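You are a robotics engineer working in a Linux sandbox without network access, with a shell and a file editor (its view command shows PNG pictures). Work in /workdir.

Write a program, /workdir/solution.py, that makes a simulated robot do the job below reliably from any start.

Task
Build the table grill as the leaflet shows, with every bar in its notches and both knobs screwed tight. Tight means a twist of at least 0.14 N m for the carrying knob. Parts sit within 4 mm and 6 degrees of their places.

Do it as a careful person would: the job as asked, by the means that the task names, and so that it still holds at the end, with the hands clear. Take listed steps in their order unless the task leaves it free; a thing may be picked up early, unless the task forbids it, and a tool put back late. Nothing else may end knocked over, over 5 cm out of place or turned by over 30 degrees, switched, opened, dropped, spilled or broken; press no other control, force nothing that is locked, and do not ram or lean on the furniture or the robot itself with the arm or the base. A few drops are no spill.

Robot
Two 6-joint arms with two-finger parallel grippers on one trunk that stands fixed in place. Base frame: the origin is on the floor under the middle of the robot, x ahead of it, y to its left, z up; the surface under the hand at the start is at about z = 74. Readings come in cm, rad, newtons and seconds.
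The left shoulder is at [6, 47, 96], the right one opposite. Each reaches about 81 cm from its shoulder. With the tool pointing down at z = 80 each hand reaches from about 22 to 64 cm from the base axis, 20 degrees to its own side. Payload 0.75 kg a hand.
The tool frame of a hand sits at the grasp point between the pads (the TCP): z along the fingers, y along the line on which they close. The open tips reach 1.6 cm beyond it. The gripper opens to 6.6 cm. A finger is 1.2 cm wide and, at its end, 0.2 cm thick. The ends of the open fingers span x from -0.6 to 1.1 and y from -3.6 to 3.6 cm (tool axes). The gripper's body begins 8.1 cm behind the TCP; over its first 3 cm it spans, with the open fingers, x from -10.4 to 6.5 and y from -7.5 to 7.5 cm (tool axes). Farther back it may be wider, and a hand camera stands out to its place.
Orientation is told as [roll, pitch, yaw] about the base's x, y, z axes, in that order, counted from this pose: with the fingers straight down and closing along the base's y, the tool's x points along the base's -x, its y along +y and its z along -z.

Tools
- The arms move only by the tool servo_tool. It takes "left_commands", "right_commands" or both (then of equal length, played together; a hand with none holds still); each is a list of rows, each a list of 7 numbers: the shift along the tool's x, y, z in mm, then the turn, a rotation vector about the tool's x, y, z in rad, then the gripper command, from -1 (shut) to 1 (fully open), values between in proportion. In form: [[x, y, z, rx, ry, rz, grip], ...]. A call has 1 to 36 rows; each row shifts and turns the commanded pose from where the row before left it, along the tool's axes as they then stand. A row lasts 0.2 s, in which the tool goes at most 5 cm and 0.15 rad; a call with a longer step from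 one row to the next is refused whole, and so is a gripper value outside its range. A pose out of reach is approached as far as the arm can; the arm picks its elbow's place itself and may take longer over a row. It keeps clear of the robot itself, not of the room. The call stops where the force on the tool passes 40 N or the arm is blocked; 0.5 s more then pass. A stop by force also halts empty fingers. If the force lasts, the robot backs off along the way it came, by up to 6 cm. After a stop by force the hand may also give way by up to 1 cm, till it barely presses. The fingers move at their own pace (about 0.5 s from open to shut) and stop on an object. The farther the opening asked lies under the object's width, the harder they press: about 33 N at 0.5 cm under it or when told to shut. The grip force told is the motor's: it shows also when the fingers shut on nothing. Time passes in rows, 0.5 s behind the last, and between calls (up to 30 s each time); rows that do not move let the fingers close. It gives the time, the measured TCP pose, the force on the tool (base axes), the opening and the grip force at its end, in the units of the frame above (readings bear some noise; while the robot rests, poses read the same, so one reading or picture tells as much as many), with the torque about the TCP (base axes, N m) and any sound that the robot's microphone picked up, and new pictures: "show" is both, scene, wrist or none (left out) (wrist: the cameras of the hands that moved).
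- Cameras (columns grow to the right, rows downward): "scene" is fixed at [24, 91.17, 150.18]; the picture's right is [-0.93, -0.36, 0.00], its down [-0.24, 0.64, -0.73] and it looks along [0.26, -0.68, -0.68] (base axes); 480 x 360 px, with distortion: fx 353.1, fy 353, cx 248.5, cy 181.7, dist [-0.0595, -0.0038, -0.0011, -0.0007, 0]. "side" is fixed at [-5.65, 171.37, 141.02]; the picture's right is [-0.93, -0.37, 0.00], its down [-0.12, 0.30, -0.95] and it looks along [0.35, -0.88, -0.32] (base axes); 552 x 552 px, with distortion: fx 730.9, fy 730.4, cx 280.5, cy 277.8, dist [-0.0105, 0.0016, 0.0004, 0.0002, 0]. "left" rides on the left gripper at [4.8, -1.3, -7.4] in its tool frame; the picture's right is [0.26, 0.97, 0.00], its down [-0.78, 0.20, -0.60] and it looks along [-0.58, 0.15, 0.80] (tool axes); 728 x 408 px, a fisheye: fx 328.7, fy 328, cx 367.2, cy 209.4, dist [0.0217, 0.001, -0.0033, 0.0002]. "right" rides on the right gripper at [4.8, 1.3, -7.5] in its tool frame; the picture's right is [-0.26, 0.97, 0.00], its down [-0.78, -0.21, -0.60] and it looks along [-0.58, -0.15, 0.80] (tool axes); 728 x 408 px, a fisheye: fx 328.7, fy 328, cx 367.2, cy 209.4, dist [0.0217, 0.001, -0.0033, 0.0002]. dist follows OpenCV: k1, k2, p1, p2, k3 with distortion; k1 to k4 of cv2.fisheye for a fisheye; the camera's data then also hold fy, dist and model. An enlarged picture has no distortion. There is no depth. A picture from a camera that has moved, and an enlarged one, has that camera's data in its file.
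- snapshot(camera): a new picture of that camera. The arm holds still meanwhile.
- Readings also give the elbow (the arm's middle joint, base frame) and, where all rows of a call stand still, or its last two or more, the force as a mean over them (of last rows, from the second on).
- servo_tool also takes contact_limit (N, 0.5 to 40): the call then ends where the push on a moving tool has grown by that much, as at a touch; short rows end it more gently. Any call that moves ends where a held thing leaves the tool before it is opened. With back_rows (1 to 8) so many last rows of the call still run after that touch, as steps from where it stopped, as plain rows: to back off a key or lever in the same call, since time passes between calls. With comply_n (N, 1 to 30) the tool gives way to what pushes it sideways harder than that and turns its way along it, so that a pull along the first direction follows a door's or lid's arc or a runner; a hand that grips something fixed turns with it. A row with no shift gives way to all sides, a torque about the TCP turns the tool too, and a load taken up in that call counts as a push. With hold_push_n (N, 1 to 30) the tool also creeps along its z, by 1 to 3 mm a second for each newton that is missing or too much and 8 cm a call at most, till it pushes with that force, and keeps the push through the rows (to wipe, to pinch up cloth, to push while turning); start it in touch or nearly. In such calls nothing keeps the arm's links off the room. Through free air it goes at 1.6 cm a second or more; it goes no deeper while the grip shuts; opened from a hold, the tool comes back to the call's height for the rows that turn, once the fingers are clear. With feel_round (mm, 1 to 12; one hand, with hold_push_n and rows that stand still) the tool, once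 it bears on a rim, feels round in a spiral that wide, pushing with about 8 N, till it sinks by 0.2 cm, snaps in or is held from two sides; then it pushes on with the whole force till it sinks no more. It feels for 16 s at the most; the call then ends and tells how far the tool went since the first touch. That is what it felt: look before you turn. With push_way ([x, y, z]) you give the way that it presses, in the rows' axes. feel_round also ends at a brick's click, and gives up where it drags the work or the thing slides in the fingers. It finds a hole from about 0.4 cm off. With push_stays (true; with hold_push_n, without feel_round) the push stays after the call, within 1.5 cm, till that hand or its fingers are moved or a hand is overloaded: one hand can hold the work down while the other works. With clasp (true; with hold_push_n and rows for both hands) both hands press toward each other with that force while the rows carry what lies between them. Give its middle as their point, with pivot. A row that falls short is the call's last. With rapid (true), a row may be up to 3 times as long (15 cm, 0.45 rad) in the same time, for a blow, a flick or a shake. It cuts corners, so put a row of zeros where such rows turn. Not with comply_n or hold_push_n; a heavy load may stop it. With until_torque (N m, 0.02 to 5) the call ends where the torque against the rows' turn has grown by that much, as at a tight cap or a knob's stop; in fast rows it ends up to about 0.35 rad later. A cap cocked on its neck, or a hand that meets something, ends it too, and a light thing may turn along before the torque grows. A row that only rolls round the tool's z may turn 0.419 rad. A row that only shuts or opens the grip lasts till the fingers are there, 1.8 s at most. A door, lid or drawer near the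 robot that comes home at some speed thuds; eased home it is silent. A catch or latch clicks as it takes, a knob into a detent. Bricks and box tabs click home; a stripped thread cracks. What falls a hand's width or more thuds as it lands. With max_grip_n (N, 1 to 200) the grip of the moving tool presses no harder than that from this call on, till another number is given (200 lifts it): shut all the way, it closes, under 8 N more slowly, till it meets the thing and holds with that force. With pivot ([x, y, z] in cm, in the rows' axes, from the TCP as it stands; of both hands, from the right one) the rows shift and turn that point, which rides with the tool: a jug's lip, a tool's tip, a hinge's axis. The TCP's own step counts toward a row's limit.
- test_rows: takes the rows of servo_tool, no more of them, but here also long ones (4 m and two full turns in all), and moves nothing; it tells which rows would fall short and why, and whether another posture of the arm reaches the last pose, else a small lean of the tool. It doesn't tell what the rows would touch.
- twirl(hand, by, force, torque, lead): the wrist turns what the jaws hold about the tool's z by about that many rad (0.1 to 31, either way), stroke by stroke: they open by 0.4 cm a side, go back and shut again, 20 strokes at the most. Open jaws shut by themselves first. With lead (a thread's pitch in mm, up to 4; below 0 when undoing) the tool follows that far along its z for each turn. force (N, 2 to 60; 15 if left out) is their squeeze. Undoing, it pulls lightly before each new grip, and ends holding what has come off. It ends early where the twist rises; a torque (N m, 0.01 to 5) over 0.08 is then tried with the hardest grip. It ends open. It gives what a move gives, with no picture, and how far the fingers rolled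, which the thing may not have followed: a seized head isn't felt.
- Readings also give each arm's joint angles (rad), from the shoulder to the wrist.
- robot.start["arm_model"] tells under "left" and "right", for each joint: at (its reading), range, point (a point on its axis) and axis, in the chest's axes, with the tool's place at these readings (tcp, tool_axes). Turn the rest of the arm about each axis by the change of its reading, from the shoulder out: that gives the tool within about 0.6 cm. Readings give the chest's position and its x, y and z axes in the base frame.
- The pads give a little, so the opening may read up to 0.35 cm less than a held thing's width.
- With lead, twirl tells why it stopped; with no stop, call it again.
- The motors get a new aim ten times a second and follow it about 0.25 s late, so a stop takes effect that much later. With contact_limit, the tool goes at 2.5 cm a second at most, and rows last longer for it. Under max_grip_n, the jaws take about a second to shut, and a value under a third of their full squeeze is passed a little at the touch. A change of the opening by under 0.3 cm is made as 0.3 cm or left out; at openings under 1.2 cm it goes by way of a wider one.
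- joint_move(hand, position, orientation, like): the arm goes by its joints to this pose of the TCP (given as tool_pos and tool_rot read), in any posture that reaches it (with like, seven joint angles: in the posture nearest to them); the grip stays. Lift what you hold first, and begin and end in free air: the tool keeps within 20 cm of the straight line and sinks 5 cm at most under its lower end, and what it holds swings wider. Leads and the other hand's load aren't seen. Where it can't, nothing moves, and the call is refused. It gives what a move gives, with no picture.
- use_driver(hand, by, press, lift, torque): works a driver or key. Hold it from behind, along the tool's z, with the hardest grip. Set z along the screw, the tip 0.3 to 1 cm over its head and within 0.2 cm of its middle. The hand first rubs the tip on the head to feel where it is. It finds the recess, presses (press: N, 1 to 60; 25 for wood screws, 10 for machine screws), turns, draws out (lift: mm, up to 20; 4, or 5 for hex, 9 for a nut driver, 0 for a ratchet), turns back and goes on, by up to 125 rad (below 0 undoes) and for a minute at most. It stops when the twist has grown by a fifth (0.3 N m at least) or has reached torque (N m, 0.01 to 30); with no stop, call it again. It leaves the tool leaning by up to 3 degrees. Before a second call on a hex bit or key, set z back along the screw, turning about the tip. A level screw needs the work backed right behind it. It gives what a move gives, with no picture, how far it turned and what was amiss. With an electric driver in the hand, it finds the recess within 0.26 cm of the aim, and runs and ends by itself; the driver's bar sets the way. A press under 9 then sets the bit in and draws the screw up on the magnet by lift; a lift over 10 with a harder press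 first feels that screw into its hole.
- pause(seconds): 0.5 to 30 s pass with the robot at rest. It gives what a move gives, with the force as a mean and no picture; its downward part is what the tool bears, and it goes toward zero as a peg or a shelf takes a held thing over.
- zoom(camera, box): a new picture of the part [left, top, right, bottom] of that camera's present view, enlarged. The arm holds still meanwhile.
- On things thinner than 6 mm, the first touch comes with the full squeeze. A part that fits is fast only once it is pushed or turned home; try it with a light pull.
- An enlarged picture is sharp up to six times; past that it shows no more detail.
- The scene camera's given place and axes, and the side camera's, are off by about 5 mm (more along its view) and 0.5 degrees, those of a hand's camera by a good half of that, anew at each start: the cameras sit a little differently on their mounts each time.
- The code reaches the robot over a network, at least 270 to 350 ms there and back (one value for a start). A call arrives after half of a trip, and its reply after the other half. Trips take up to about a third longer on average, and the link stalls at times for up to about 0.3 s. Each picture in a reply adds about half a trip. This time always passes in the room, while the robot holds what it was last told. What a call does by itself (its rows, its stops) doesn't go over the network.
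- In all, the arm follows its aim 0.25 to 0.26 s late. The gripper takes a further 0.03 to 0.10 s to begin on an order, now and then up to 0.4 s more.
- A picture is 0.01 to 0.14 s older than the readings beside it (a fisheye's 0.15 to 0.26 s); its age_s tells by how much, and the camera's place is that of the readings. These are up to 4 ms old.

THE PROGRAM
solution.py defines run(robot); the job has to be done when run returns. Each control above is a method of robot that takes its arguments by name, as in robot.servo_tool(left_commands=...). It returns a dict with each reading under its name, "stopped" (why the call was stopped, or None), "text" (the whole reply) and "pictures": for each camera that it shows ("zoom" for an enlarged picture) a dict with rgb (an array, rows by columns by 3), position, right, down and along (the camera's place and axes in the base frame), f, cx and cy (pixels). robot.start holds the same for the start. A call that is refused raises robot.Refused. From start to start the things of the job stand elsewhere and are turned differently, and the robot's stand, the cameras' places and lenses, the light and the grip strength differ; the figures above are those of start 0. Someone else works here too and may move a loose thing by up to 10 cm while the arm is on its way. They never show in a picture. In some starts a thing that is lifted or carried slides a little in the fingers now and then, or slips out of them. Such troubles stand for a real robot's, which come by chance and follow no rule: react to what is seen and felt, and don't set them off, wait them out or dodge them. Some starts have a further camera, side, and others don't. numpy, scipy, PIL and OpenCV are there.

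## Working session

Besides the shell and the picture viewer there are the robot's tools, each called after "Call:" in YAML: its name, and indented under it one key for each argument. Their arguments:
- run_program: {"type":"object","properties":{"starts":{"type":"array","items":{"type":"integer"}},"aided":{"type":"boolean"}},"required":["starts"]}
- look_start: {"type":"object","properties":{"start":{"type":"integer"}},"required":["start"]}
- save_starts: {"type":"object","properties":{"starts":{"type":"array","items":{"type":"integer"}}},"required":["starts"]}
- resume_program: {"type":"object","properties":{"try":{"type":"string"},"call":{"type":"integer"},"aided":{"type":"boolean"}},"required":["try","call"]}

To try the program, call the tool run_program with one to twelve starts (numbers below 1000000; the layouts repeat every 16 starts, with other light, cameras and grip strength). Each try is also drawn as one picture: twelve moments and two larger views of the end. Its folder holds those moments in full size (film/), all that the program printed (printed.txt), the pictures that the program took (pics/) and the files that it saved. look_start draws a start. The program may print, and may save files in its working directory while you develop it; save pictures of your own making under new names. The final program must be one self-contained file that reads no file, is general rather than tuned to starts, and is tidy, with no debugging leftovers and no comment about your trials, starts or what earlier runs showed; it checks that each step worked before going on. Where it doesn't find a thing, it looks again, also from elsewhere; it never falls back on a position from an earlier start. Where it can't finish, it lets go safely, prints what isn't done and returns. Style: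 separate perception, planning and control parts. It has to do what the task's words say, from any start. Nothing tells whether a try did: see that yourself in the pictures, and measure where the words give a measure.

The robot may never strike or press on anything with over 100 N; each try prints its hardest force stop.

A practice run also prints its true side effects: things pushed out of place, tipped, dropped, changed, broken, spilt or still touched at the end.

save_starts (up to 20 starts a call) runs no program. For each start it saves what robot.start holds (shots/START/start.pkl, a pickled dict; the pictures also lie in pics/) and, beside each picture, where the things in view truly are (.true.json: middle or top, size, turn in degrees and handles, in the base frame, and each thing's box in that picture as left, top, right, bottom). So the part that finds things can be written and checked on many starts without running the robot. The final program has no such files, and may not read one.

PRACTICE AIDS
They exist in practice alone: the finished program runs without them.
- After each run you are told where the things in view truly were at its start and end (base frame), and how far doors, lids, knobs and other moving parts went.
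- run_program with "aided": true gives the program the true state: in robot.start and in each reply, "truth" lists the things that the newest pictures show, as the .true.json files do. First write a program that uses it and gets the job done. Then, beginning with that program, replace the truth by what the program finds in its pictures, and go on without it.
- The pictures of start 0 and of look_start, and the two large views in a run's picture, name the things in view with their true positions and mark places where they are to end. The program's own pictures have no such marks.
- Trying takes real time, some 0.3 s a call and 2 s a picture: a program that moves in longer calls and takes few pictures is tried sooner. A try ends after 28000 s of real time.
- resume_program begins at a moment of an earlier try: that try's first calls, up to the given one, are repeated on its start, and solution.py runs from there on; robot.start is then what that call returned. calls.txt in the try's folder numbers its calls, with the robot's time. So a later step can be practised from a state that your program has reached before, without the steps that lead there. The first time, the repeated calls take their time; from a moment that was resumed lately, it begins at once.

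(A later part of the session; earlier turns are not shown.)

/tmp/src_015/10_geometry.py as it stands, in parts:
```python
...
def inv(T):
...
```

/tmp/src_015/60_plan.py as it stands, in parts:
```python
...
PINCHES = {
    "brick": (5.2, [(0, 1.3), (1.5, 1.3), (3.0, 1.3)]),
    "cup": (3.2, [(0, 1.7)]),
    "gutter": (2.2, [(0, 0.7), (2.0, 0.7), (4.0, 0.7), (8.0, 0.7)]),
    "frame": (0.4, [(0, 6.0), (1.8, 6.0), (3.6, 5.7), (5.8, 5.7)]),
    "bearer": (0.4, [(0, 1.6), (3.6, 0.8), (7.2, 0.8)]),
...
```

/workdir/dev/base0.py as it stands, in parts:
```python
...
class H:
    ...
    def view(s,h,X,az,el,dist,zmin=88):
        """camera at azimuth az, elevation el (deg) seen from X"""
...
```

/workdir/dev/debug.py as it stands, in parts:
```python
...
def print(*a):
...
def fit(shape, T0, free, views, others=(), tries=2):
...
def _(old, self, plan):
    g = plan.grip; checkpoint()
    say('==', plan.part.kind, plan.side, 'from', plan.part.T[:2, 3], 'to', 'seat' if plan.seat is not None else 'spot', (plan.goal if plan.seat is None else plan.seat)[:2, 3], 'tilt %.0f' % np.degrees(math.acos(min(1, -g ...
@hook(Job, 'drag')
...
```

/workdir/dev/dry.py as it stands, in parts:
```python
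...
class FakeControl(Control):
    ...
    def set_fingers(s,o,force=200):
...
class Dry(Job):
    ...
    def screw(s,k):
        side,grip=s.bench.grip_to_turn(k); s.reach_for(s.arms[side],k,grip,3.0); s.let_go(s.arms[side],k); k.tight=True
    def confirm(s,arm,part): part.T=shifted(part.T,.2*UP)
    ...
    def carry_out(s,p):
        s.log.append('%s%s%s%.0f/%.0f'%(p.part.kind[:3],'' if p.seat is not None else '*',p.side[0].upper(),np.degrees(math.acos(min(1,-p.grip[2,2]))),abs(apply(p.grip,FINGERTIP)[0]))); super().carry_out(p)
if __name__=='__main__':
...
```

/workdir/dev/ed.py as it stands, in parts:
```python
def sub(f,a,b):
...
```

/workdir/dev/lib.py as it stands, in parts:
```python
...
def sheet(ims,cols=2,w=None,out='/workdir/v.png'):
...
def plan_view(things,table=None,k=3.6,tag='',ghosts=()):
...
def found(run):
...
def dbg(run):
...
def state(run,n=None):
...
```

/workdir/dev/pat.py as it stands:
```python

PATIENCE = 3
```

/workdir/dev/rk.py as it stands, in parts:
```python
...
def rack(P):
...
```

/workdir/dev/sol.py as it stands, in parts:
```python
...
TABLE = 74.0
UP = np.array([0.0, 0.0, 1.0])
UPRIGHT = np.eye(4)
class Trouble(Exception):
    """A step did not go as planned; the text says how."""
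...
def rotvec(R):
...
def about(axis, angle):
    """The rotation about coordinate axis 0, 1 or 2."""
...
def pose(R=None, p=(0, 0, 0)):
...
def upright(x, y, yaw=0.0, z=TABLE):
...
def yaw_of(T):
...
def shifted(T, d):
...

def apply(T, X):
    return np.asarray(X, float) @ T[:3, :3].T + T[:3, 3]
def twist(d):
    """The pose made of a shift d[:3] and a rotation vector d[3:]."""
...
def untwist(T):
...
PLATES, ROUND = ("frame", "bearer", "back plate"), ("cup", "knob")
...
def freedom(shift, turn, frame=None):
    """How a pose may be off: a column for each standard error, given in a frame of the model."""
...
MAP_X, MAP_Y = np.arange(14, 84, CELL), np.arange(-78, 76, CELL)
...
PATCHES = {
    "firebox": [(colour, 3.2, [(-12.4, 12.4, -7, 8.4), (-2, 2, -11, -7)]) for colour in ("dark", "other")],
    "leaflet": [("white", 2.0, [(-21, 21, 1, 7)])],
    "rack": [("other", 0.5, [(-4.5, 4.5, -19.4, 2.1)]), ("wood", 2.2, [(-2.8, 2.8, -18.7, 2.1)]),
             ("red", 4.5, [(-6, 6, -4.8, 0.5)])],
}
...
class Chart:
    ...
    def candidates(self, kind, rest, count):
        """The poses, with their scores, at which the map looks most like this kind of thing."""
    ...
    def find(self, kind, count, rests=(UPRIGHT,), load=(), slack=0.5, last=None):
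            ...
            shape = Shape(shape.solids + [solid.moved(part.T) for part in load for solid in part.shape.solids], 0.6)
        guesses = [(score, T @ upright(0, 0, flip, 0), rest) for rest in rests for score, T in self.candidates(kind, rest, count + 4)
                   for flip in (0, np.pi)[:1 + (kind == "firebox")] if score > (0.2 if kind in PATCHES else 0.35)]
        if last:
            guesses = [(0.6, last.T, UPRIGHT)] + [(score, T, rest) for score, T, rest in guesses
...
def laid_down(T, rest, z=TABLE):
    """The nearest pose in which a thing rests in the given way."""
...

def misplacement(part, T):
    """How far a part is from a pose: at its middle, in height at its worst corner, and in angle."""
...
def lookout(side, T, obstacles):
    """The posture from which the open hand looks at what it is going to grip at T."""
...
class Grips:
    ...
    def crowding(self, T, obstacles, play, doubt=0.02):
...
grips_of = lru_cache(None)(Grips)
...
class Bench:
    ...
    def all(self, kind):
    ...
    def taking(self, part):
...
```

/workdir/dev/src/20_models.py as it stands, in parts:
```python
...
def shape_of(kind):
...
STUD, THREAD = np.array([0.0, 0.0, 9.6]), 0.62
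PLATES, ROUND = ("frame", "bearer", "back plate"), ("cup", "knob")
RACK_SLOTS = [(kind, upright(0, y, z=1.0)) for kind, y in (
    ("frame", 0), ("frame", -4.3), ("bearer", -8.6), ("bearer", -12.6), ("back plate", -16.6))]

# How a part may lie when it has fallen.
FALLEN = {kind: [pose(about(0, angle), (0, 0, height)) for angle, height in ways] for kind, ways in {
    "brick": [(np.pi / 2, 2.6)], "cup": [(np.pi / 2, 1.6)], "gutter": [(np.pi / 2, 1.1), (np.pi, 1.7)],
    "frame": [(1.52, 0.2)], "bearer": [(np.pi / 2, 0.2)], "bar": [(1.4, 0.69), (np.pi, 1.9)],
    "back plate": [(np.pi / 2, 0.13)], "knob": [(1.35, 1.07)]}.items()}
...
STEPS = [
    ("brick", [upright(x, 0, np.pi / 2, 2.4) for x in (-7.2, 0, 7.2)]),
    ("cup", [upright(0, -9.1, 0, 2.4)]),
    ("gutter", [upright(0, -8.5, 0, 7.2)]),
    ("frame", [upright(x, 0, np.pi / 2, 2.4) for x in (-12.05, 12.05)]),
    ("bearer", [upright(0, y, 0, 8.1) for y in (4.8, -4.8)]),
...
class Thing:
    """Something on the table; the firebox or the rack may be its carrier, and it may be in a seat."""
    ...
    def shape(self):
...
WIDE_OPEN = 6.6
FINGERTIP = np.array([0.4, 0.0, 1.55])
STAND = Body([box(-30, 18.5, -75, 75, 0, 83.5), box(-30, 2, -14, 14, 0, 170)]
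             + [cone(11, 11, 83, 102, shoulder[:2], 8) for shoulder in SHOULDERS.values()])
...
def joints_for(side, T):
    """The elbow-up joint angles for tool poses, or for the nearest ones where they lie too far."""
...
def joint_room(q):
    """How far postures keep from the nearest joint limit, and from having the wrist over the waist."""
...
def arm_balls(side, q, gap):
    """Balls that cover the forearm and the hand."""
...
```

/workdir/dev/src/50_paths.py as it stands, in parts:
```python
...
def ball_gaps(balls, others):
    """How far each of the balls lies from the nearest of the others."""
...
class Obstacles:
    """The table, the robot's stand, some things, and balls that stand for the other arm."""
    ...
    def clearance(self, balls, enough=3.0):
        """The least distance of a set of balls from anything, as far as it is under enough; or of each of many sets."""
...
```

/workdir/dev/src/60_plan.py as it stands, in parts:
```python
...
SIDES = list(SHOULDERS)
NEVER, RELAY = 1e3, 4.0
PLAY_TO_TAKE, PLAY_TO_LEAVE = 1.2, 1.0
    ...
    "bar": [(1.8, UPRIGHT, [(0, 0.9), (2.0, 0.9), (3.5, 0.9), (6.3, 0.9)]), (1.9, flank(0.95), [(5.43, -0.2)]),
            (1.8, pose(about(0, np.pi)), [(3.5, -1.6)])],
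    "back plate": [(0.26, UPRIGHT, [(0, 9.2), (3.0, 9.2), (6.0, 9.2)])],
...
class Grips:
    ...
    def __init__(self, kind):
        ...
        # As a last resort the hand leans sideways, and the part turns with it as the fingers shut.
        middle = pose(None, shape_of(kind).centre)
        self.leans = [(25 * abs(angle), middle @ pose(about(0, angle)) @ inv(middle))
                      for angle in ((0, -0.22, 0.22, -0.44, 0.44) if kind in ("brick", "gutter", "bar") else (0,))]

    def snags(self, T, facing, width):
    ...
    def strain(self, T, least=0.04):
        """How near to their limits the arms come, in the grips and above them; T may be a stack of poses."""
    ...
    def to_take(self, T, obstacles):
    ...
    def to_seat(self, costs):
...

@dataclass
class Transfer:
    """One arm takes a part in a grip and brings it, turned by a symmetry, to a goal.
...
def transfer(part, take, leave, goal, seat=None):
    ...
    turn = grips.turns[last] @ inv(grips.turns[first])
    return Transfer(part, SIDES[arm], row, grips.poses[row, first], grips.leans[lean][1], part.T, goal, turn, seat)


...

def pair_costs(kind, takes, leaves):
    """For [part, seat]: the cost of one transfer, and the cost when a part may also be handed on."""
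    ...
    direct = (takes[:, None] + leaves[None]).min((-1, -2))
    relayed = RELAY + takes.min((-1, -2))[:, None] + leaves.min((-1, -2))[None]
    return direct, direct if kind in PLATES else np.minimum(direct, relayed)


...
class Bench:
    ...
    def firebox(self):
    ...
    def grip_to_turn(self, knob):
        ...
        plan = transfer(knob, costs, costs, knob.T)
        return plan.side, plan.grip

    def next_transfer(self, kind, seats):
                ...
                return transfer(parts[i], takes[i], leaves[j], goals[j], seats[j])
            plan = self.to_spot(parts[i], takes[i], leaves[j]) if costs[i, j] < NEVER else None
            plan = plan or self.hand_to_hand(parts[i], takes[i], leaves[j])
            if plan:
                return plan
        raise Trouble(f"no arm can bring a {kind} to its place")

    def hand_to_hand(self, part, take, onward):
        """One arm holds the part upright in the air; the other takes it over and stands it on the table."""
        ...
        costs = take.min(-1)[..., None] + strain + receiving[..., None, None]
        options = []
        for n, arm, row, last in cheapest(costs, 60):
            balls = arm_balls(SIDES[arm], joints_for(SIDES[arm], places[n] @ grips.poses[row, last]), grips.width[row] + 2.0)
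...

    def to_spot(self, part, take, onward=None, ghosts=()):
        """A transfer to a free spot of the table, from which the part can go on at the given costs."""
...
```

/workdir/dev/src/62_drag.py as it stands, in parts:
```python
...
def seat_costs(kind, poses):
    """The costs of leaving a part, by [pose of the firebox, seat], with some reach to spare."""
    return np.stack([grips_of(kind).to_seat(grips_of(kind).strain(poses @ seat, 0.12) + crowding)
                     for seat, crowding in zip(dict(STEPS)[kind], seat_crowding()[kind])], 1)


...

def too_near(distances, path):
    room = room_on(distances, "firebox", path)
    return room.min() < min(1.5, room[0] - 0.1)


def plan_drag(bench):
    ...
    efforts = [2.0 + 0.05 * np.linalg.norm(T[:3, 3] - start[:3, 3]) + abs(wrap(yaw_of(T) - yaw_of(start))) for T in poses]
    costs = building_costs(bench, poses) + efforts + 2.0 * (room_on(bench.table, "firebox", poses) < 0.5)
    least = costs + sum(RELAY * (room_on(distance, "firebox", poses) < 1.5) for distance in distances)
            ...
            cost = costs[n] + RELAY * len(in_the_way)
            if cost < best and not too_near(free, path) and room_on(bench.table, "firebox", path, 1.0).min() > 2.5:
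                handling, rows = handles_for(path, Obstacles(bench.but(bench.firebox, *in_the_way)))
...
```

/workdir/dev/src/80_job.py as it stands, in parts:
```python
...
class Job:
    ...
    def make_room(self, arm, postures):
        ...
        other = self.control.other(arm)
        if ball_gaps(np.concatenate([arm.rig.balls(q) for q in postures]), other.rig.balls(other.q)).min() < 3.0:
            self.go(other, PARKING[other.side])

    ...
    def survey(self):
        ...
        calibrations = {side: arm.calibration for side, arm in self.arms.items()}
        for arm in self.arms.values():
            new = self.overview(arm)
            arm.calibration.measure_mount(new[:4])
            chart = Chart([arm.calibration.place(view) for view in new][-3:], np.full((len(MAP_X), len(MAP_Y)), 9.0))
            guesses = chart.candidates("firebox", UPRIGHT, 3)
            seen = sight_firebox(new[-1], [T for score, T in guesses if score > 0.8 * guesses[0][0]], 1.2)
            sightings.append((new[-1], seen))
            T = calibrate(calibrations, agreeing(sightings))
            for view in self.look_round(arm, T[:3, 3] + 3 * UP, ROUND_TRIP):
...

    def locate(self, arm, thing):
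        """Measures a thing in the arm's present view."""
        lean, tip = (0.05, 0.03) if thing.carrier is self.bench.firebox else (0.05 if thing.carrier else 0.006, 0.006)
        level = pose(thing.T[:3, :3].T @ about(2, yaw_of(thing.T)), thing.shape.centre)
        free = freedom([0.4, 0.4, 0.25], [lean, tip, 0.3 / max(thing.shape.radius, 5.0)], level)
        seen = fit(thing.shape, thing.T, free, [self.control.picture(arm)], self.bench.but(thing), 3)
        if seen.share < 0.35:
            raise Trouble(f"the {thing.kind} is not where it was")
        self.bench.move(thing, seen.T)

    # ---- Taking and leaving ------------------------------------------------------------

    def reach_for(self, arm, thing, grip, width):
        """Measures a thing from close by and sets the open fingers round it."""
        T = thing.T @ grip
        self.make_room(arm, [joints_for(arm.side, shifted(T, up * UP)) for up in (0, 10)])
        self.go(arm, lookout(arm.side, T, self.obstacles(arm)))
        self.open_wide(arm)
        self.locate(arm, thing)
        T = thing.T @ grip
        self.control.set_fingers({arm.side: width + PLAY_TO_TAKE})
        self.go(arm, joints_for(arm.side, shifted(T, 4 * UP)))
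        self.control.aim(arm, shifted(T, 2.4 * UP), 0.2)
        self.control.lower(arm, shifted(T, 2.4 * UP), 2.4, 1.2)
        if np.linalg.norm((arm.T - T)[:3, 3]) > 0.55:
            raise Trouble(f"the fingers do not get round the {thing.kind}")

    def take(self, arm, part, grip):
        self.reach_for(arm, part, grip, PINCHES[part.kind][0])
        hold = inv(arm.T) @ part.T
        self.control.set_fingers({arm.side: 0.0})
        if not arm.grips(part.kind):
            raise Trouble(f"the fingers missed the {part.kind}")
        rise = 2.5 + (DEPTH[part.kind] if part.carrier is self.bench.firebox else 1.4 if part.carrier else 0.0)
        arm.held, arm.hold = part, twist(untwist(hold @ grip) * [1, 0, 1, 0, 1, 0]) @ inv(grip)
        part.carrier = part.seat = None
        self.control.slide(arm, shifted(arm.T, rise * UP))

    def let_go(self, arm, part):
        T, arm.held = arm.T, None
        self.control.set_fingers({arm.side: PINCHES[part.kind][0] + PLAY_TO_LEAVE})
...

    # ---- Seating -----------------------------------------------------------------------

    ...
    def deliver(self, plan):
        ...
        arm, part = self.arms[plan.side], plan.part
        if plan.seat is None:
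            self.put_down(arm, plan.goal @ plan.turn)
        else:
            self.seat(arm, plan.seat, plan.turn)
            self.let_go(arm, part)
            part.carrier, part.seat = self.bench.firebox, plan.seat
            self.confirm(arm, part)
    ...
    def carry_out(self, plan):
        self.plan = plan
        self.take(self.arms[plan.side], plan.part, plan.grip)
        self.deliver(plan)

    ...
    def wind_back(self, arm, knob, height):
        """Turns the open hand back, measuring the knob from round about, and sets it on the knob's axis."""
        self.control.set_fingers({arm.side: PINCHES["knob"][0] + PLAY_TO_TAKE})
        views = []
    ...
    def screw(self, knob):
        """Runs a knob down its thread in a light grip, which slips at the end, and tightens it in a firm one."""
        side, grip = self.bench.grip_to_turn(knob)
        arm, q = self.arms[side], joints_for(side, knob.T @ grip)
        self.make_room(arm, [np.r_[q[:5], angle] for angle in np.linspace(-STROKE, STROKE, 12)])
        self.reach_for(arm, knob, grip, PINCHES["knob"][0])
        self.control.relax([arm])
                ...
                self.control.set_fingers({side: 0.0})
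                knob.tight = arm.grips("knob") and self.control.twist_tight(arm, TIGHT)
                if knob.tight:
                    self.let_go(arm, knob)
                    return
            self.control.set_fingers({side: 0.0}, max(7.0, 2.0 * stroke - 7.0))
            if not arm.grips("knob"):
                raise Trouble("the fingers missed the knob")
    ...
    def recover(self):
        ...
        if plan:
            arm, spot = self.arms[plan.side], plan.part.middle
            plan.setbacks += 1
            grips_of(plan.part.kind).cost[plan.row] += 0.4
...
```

```bash
cd /workdir/dev; cat > e.py <<'E'
from ed import sub
sub('20','''PLATES, ROUND = ("frame", "bearer", "back plate"), ("cup", "knob")
''','''PLATES, ROUND, LONG = ("frame", "bearer", "back plate"), ("cup", "knob"), ("brick", "gutter", "bearer", "bar")
''')
sub('20','''# How a part may lie when it has fallen.''','''# How a part may lie when it has fallen, on the table or on the rack.''')
sub('20','''"bearer": [(np.pi / 2, 0.2)],''','''"bearer": [(np.pi / 2, 0.2), (np.pi / 2, 2.57)],''')
sub('10','''def apply(T, X):''','''def turned(T, centre, R):
    """A pose turned about a point."""
    return pose(R, centre - R @ centre) @ T


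def apply(T, X):''')
sub('40','''        guesses = [(score, T @ upright(0, 0, flip, 0), rest) for rest in rests for score, T in self.candidates(kind, rest, count + 4)
                   for flip in (0, np.pi)[:1 + (kind == "firebox")] if score > (0.2 if kind in PATCHES else 0.35)]
''','''        guesses = [(score, turned(T, apply(T, shape.centre), about(2, flip)), rest)
                   for rest in rests for score, T in self.candidates(kind, rest, count + 4) if score > (0.2 if kind in PATCHES else 0.35)
                   for flip in (0, np.pi)[:1 + (kind == "firebox" or rest is not UPRIGHT)]]
''')
sub('60','''        middle = pose(None, shape_of(kind).centre)
        self.leans = [(25 * abs(angle), middle @ pose(about(0, angle)) @ inv(middle))
                      for angle in ((0, -0.22, 0.22, -0.44, 0.44) if kind in ("brick", "gutter", "bar") else (0,))]
''','''        self.leans = [(25 * abs(angle), turned(UPRIGHT, shape_of(kind).centre, about(0, angle)))
                      for angle in ((0, -0.22, 0.22, -0.44, 0.44) if kind in LONG else (0,))]
''')
sub('60','''    return Transfer(part, SIDES[arm], row, grips.poses[row, first], grips.leans[lean][1], part.T, goal, turn, seat)
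''','''    lean = grips.leans[lean][1]
    return Transfer(part, SIDES[arm], row, grips.poses[row, first], lean, part.T @ lean, goal, turn, seat)
''')
sub('60','''            plan = plan or self.hand_to_hand(parts[i], takes[i], leaves[j])
''','''            if plan is None and kind in LONG:
                plan = self.hand_to_hand(parts[i], takes[i], leaves[j])
''')
s=open('src/60_plan.py').read(); a=s.index('        options = []\n'); b=s.index('    def to_spot')
s=s[:a]+'''        things, options = self.but(part), []
        for n, arm, row, last in cheapest(costs, 60):
            leave = np.full(strain.shape[1:], np.inf)
            leave[arm, row, last] = 0
            plan = transfer(part, take, leave, places[n])
            balls = arm_balls(plan.side, joints_for(plan.side, plan.goal @ plan.turn @ plan.grip), plan.width + PLAY_TO_LEAVE)
            if Obstacles(things).clearance(balls) > 2.5:
                again = grips.to_take(plan.goal @ plan.turn, Obstacles(things, balls + [0, 0, 0, 1.0]))
                again[arm] = NEVER
                options.append((take[arm, row].min() + strain[n, arm, row, last] + again.min(), plan, again))
        for _, plan, again in sorted(options, key=lambda option: option[0])[:5]:
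            plan.onward = self.to_spot(part, again, onward) or self.to_spot(part, again)
            if plan.onward:
                plan.onward.origin = plan.onward.goal
                return plan
        return None

'''+s[b:]
open('src/60_plan.py','w').write(s)
sub('80','''        if ball_gaps(np.concatenate([arm.rig.balls(q) for q in postures]), other.rig.balls(other.q)).min() < 3.0:
''','''        balls = np.concatenate([arm.rig.balls(q) for q in postures])
        if other.held is None and ball_gaps(balls, other.rig.balls(other.q)).min() < 3.0:
''')
s=open('src/80_job.py').read(); a=s.index('    def locate('); b=s.index('    # ---- Seating')
s=s[:a]+'''    def locate(self, arm, thing):
        """Measures a thing in the arm's present view."""
        other = self.control.other(arm)
        free = standing_freedom(thing, other.held is thing)
        seen = fit(thing.shape, thing.T, free, [self.control.picture(arm)], self.bench.but(thing), 3)
        if seen.share < 0.35:
            raise Trouble(f"the {thing.kind} is not where it was")
        self.bench.move(thing, seen.T)
        if other.held is thing:
            other.hold = inv(other.T) @ thing.T

    # ---- Taking and leaving ------------------------------------------------------------

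    def reach_for(self, arm, thing, grip, width):
        """Measures a thing from close by and sets the open fingers round it; round a flat one they touch down."""
        T = thing.T @ grip
        self.make_room(arm, [joints_for(arm.side, shifted(T, up * UP)) for up in (0, 10)])
        self.go(arm, lookout(arm.side, T, self.obstacles(arm)))
        self.open_wide(arm)
        self.locate(arm, thing)
        T, arm.width = thing.T @ grip, width
        overlap = apply(thing.T, thing.shape.corners)[:, 2].max() - apply(T, FINGERTIP)[2]
        self.control.set_fingers({arm.side: width + PLAY_TO_TAKE})
        self.go(arm, joints_for(arm.side, shifted(T, 4 * UP)))
        self.control.aim(arm, shifted(T, 2.4 * UP), 0.2)
        self.control.lower(arm, shifted(T, 2.4 * UP), 2.4 + max(0.0, 0.6 - overlap), 1.4)
        if np.linalg.norm((arm.T - T)[:3, 3]) > 0.55:
            raise Trouble(f"the fingers do not get round the {thing.kind}")

    def grasp(self, plan):
        """Shuts the fingers on a part; the pads set it straight between them."""
        arm, part = self.arms[plan.side], plan.part
        self.reach_for(arm, part, plan.lean @ plan.grip, plan.width)
        hold = inv(arm.T) @ part.T
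        self.control.set_fingers({arm.side: 0.0})
        if not arm.grips:
            raise Trouble(f"the fingers missed the {part.kind}")
        arm.held, arm.hold = part, twist(untwist(hold @ plan.grip) * [1, 0, 1, 0, 1, 0]) @ inv(plan.grip)

    def take(self, plan):
        arm, part = self.arms[plan.side], plan.part
        self.grasp(plan)
        rise = 2.5 + (DEPTH[part.kind] if part.carrier is self.bench.firebox else 1.4 if part.carrier else 0.0)
        part.carrier = part.seat = None
        self.control.slide(arm, shifted(arm.T, rise * UP))

    def let_go(self, arm, away=UP):
        T, arm.held = arm.T, None
        self.control.set_fingers({arm.side: arm.width + PLAY_TO_LEAVE})
        self.control.slide(arm, shifted(T, 4 * away))

    def put_down(self, arm, goal):
        part, T = arm.held, goal @ inv(arm.hold)
        self.make_room(arm, [joints_for(arm.side, shifted(T, up * UP)) for up in (0, 8)])
        self.go(arm, joints_for(arm.side, shifted(T, 4 * UP)))
        self.control.aim(arm, shifted(T, 2.2 * UP), 0.18)
        self.control.lower(arm, shifted(T, 2.2 * UP), 2.6, 1.3)
        self.let_go(arm)
        part.T = laid_down(part.T, UPRIGHT)

    def hand_over(self, giver, plan):
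        """Holds a part out to the other arm, and lets go once that has it."""
        q = joints_for(giver.side, plan.goal @ plan.turn @ inv(giver.hold))
        self.make_room(giver, [q])
        self.go(giver, q)
        self.grasp(plan.onward)
        self.plan = plan.onward
        self.let_go(giver, -giver.T[:3, 2])

'''+s[b:]
open('src/80_job.py','w').write(s)
sub('80','''        if plan.seat is None:
            self.put_down(arm, plan.goal @ plan.turn)
        else:
            self.seat(arm, plan.seat, plan.turn)
            self.let_go(arm, part)
''','''        if plan.onward:
            self.hand_over(arm, plan)
            self.deliver(plan.onward)
        elif plan.seat is None:
            self.put_down(arm, plan.goal @ plan.turn)
        else:
            self.seat(arm, plan.seat, plan.turn)
            self.let_go(arm)
''')
sub('80','''        self.take(self.arms[plan.side], plan.part, plan.grip)
''','''        self.take(plan)
''')
sub('80','{arm.side: PINCHES["knob"][0] + PLAY_TO_TAKE}','{arm.side: arm.width + PLAY_TO_TAKE}')
sub('80','''        side, grip = self.bench.grip_to_turn(knob)
''','''        side, grip, width = self.bench.grip_to_turn(knob)
''')
sub('60','return plan.side, plan.grip','return plan.side, plan.grip, plan.width')
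sub('80','self.reach_for(arm, knob, grip, PINCHES["knob"][0])','self.reach_for(arm, knob, grip, width)')
sub('80','knob.tight = arm.grips("knob") and','knob.tight = arm.grips and')
sub('80','self.let_go(arm, knob)','self.let_go(arm)')
sub('80','if not arm.grips("knob"):','if not arm.grips:')
sub('80','''        for arm in self.arms.values():
            if arm.held and not arm.grips(arm.held.kind):
                self.forget(arm.held)
                arm.held = None
            if arm.held is None and arm.opening < WIDE_OPEN and (arm.opening == 0 or arm.opening < arm.gap - 0.1):
                self.control.set_fingers({arm.side: max(arm.gap + PLAY_TO_TAKE, 2.0)})
            if self.obstacles(arm).clearance(arm.rig.balls(arm.q)) < 2.5:
''','''        for arm in sorted(self.arms.values(), key=lambda arm: arm.held is not None):
            if arm.held and not arm.grips:
                self.forget(arm.held)
                arm.held = None
            if arm.held is None and arm.opening < WIDE_OPEN and (arm.opening == 0 or arm.opening < arm.gap - 0.1):
                self.control.set_fingers({arm.side: max(arm.gap + PLAY_TO_TAKE, 2.0)})
            if Obstacles(self.bench.but(arm.held)).clearance(arm.rig.balls(arm.q)) < 2.5:
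''')
sub('80','''self.arms[plan.side], plan.part.middle
''','''self.arms[plan.side], np.minimum(plan.part.middle, (np.inf, np.inf, TABLE + 8))
''')
sub('45','''def misplacement(''','''def standing_freedom(thing, held_out):
    """How far a charted thing may be off: one in a slot, a seat or the other hand may also lean."""
    in_seat = thing.carrier is not None and thing.carrier.kind == "firebox"
    lean = 0.05 if thing.carrier or thing.T[2, 2] < 0.9 else 0.006
    turns = [0.1, 0.05, 0.07] if held_out else [lean, 0.03 if in_seat else 0.006, 0.3 / max(thing.shape.radius, 5.0)]
    level = pose(thing.T[:3, :3].T @ about(2, yaw_of(thing.T)), thing.shape.centre)
    return freedom(0.55 if held_out else [0.4, 0.4, 0.25], turns, level)


def misplacement(''')
sub('dry.py','side,grip=s.bench.grip_to_turn(k); s.reach_for(s.arms[side],k,grip,3.0); s.let_go(s.arms[side],k)','side,grip,w=s.bench.grip_to_turn(k); s.reach_for(s.arms[side],k,grip,3.0); s.let_go(s.arms[side])')
sub('debug.py',"'tip', apply(g, FINGERTIP)); old(self, plan)","'tip', apply(g, FINGERTIP), 'lean %.0f' % np.degrees(rotvec(plan.lean[:3, :3])[0]), *(['HANDOVER at', plan.goal[:3, 3], 'on to', plan.onward.goal[:2, 3]] if plan.onward else [])); old(self, plan)")
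E
python3 e.py; ./build.sh debug.py pat.py; export OMP_NUM_THREADS=1; cat > t.py <<'E'
from lib import *
def show(p):
    g=p.grip; print('  ',p.part.kind,p.side,'tool z in world',(p.origin@g)[:3,2],'tip',apply(g,FINGERTIP),'lean %.0f'%np.degrees(rotvec(p.lean[:3,:3])[0]),'goal',p.goal[:3,3],'yaw %.0f'%np.degrees(yaw_of(p.goal)),'seat' if p.seat is not None else '', 'q',joints_for(p.side,p.goal@p.turn@g))
    if p.onward: show(p.onward)
for run,kind in (('022_start58','bar'),('022_start56','bar'),('022_start51','bar'),('022_start63','knob')):
    D=dbg(run); arms,b=state(run,-1); F=None
    th=[Thing(k,T) for k,T,s in D['pics'][-1]['things']]; b.things=th
    for t,(k,T,s) in zip(th,D['pics'][-1]['things']):
        if s: t.seat=min(dict(STEPS)[k],key=lambda S:np.linalg.norm((b.firebox.T@S-T)[:3,3])); t.carrier=b.firebox
    t0=time.time()
    try: p=b.next_transfer(kind,dict(STEPS)[kind]); print(run,'%.1fs'%(time.time()-t0),[t.T[:3,2:].T for t in b.loose(kind)]); show(p)
    except Trouble as e: print(run,e)
arms,b=state('022_start62',0); t0=time.time(); d=plan_drag(b); print(time.time()-t0,d.path[-1][:2,3],np.degrees(yaw_of(d.path[-1])))
E
python3 t.py
```

```text
2555 ../solution.py
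022_start58 4.8s [array([[ 0.  ,  0.  ,  1.  ],
       [49.27,  0.56, 74.  ]])]
   bar left tool z in world [ 0.18 -0.21 -0.96] tip [ 2.  -0.   0.9] lean -13 goal [32. 12. 74.] yaw 90  q [-0.96  0.66  1.65  0.12  0.98  0.54]
022_start56 8.4s [array([[ 0.48,  0.86,  0.17],
       [64.44, 31.94, 74.69]])]
   bar left tool z in world [ 0.23  0.06 -0.97] tip [ 5.43 -0.2   0.95] lean 0 goal [34. -5. 98.] yaw 112  q [-1.47  0.79  1.26  1.52  1.68 -0.48]
   bar right tool z in world [ 0.09  0.15 -0.98] tip [0.  0.  0.9] lean 0 goal [ 54. -26.  74.] yaw 60  q [0.36 0.75 1.45 0.15 0.81 2.36]
022_start51 no arm can bring a bar to its place
022_start63 0.1s [array([[  0.  ,   0.  ,   1.  ],
       [ 44.12, -49.8 ,  74.  ]])]
   knob right tool z in world [ 0.07  0.5  -0.87] tip [0.3  0.3  1.06] lean 0 goal [34.27 10.02 86.  ] yaw -91 seat q [ 1.1   0.75  1.1   0.05  0.78 -0.09]Traceback (most recent call last):
  File "/workdir/dev/t.py", line 13, in <module>
    arms,b=state('022_start62',0); t0=time.time(); d=plan_drag(b); print(time.time()-t0,d.path[-1][:2,3],np.degrees(yaw_of(d.path[-1])))
                                                                                        ^^^^^^
AttributeError: 'NoneType' object has no attribute 'path'
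```

```bash
cd /workdir/dev; export OMP_NUM_THREADS=1; cat >> lib.py <<'E'
def end_state(run,n=-1):
    D=dbg(run); arms,b=state(run,-1); L=D['pics'][n]['things']
    b.things=th=[Thing(k,T) for k,T,s in L]
    for t,(k,T,s) in zip(th,L):
        if s: t.seat=min(dict(STEPS)[k],key=lambda S:np.linalg.norm((b.firebox.T@S-T)[:3,3])); t.carrier=b.firebox
        elif k in PLATES: t.carrier=b.all('rack')[0]
    return arms,b
def show(p):
    g=p.grip; print('  ',p.part.kind,p.side,'tool z in world',(p.origin@g)[:3,2],'tip',apply(g,FINGERTIP),'lean %.0f'%np.degrees(rotvec(p.lean[:3,:3])[0]),'goal',p.goal[:3,3],'yaw %.0f'%np.degrees(yaw_of(p.goal)),'seat' if p.seat is not None else '', 'q',joints_for(p.side,p.goal@p.turn@g))
    if p.onward: show(p.onward)
E
cat > t.py <<'E'
from lib import *
import sol
arms,b=end_state('022_start51'); print([t.T for t in b.loose('bar')]); ims=[plan_view(b.things,b.table,4.2)]
g=grips_of('bar')
for p in b.loose('bar'):
    c=b.taking(p); print(c.min(), [(g.strain(p.T@l)+g.cost[:,None]+g.crowding(p.T@l,Obstacles([]),1.2)).min() for e,l in g.leans])
arms,b=state('022_start62',0); ims.append(plan_view(b.things,b.table,4.2)); sheet(ims,2)
old=sol.handles_for; n=[0]
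def hf(path,obs):
    r=old(path,obs); n[0]+=1
    if n[0]<12: print(path[-1][:2,3],np.degrees(yaw_of(path[-1])),r)
    return r
sol.handles_for=hf
t0=time.time(); print(plan_drag(b),n,time.time()-t0)
E
python3 t.py
```

```text
[array([[ 0.32, -0.95, -0.  , 58.48],
       [-0.95, -0.32, -0.  , -9.98],
       [ 0.  ,  0.  , -1.  , 75.9 ],
       [ 0.  ,  0.  ,  0.  ,  1.  ]])]
1000.9782017900732 [np.float64(1000.9782017900732), np.float64(2000.0), np.float64(1001.9992116545104), np.float64(1002.2667823623855), np.float64(1001.1162844563904)]
None [0] 2.757133960723877
```

View /workdir/v.png

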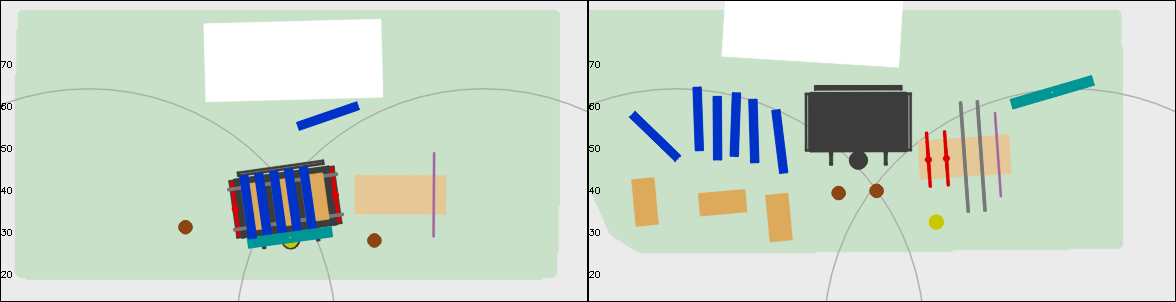

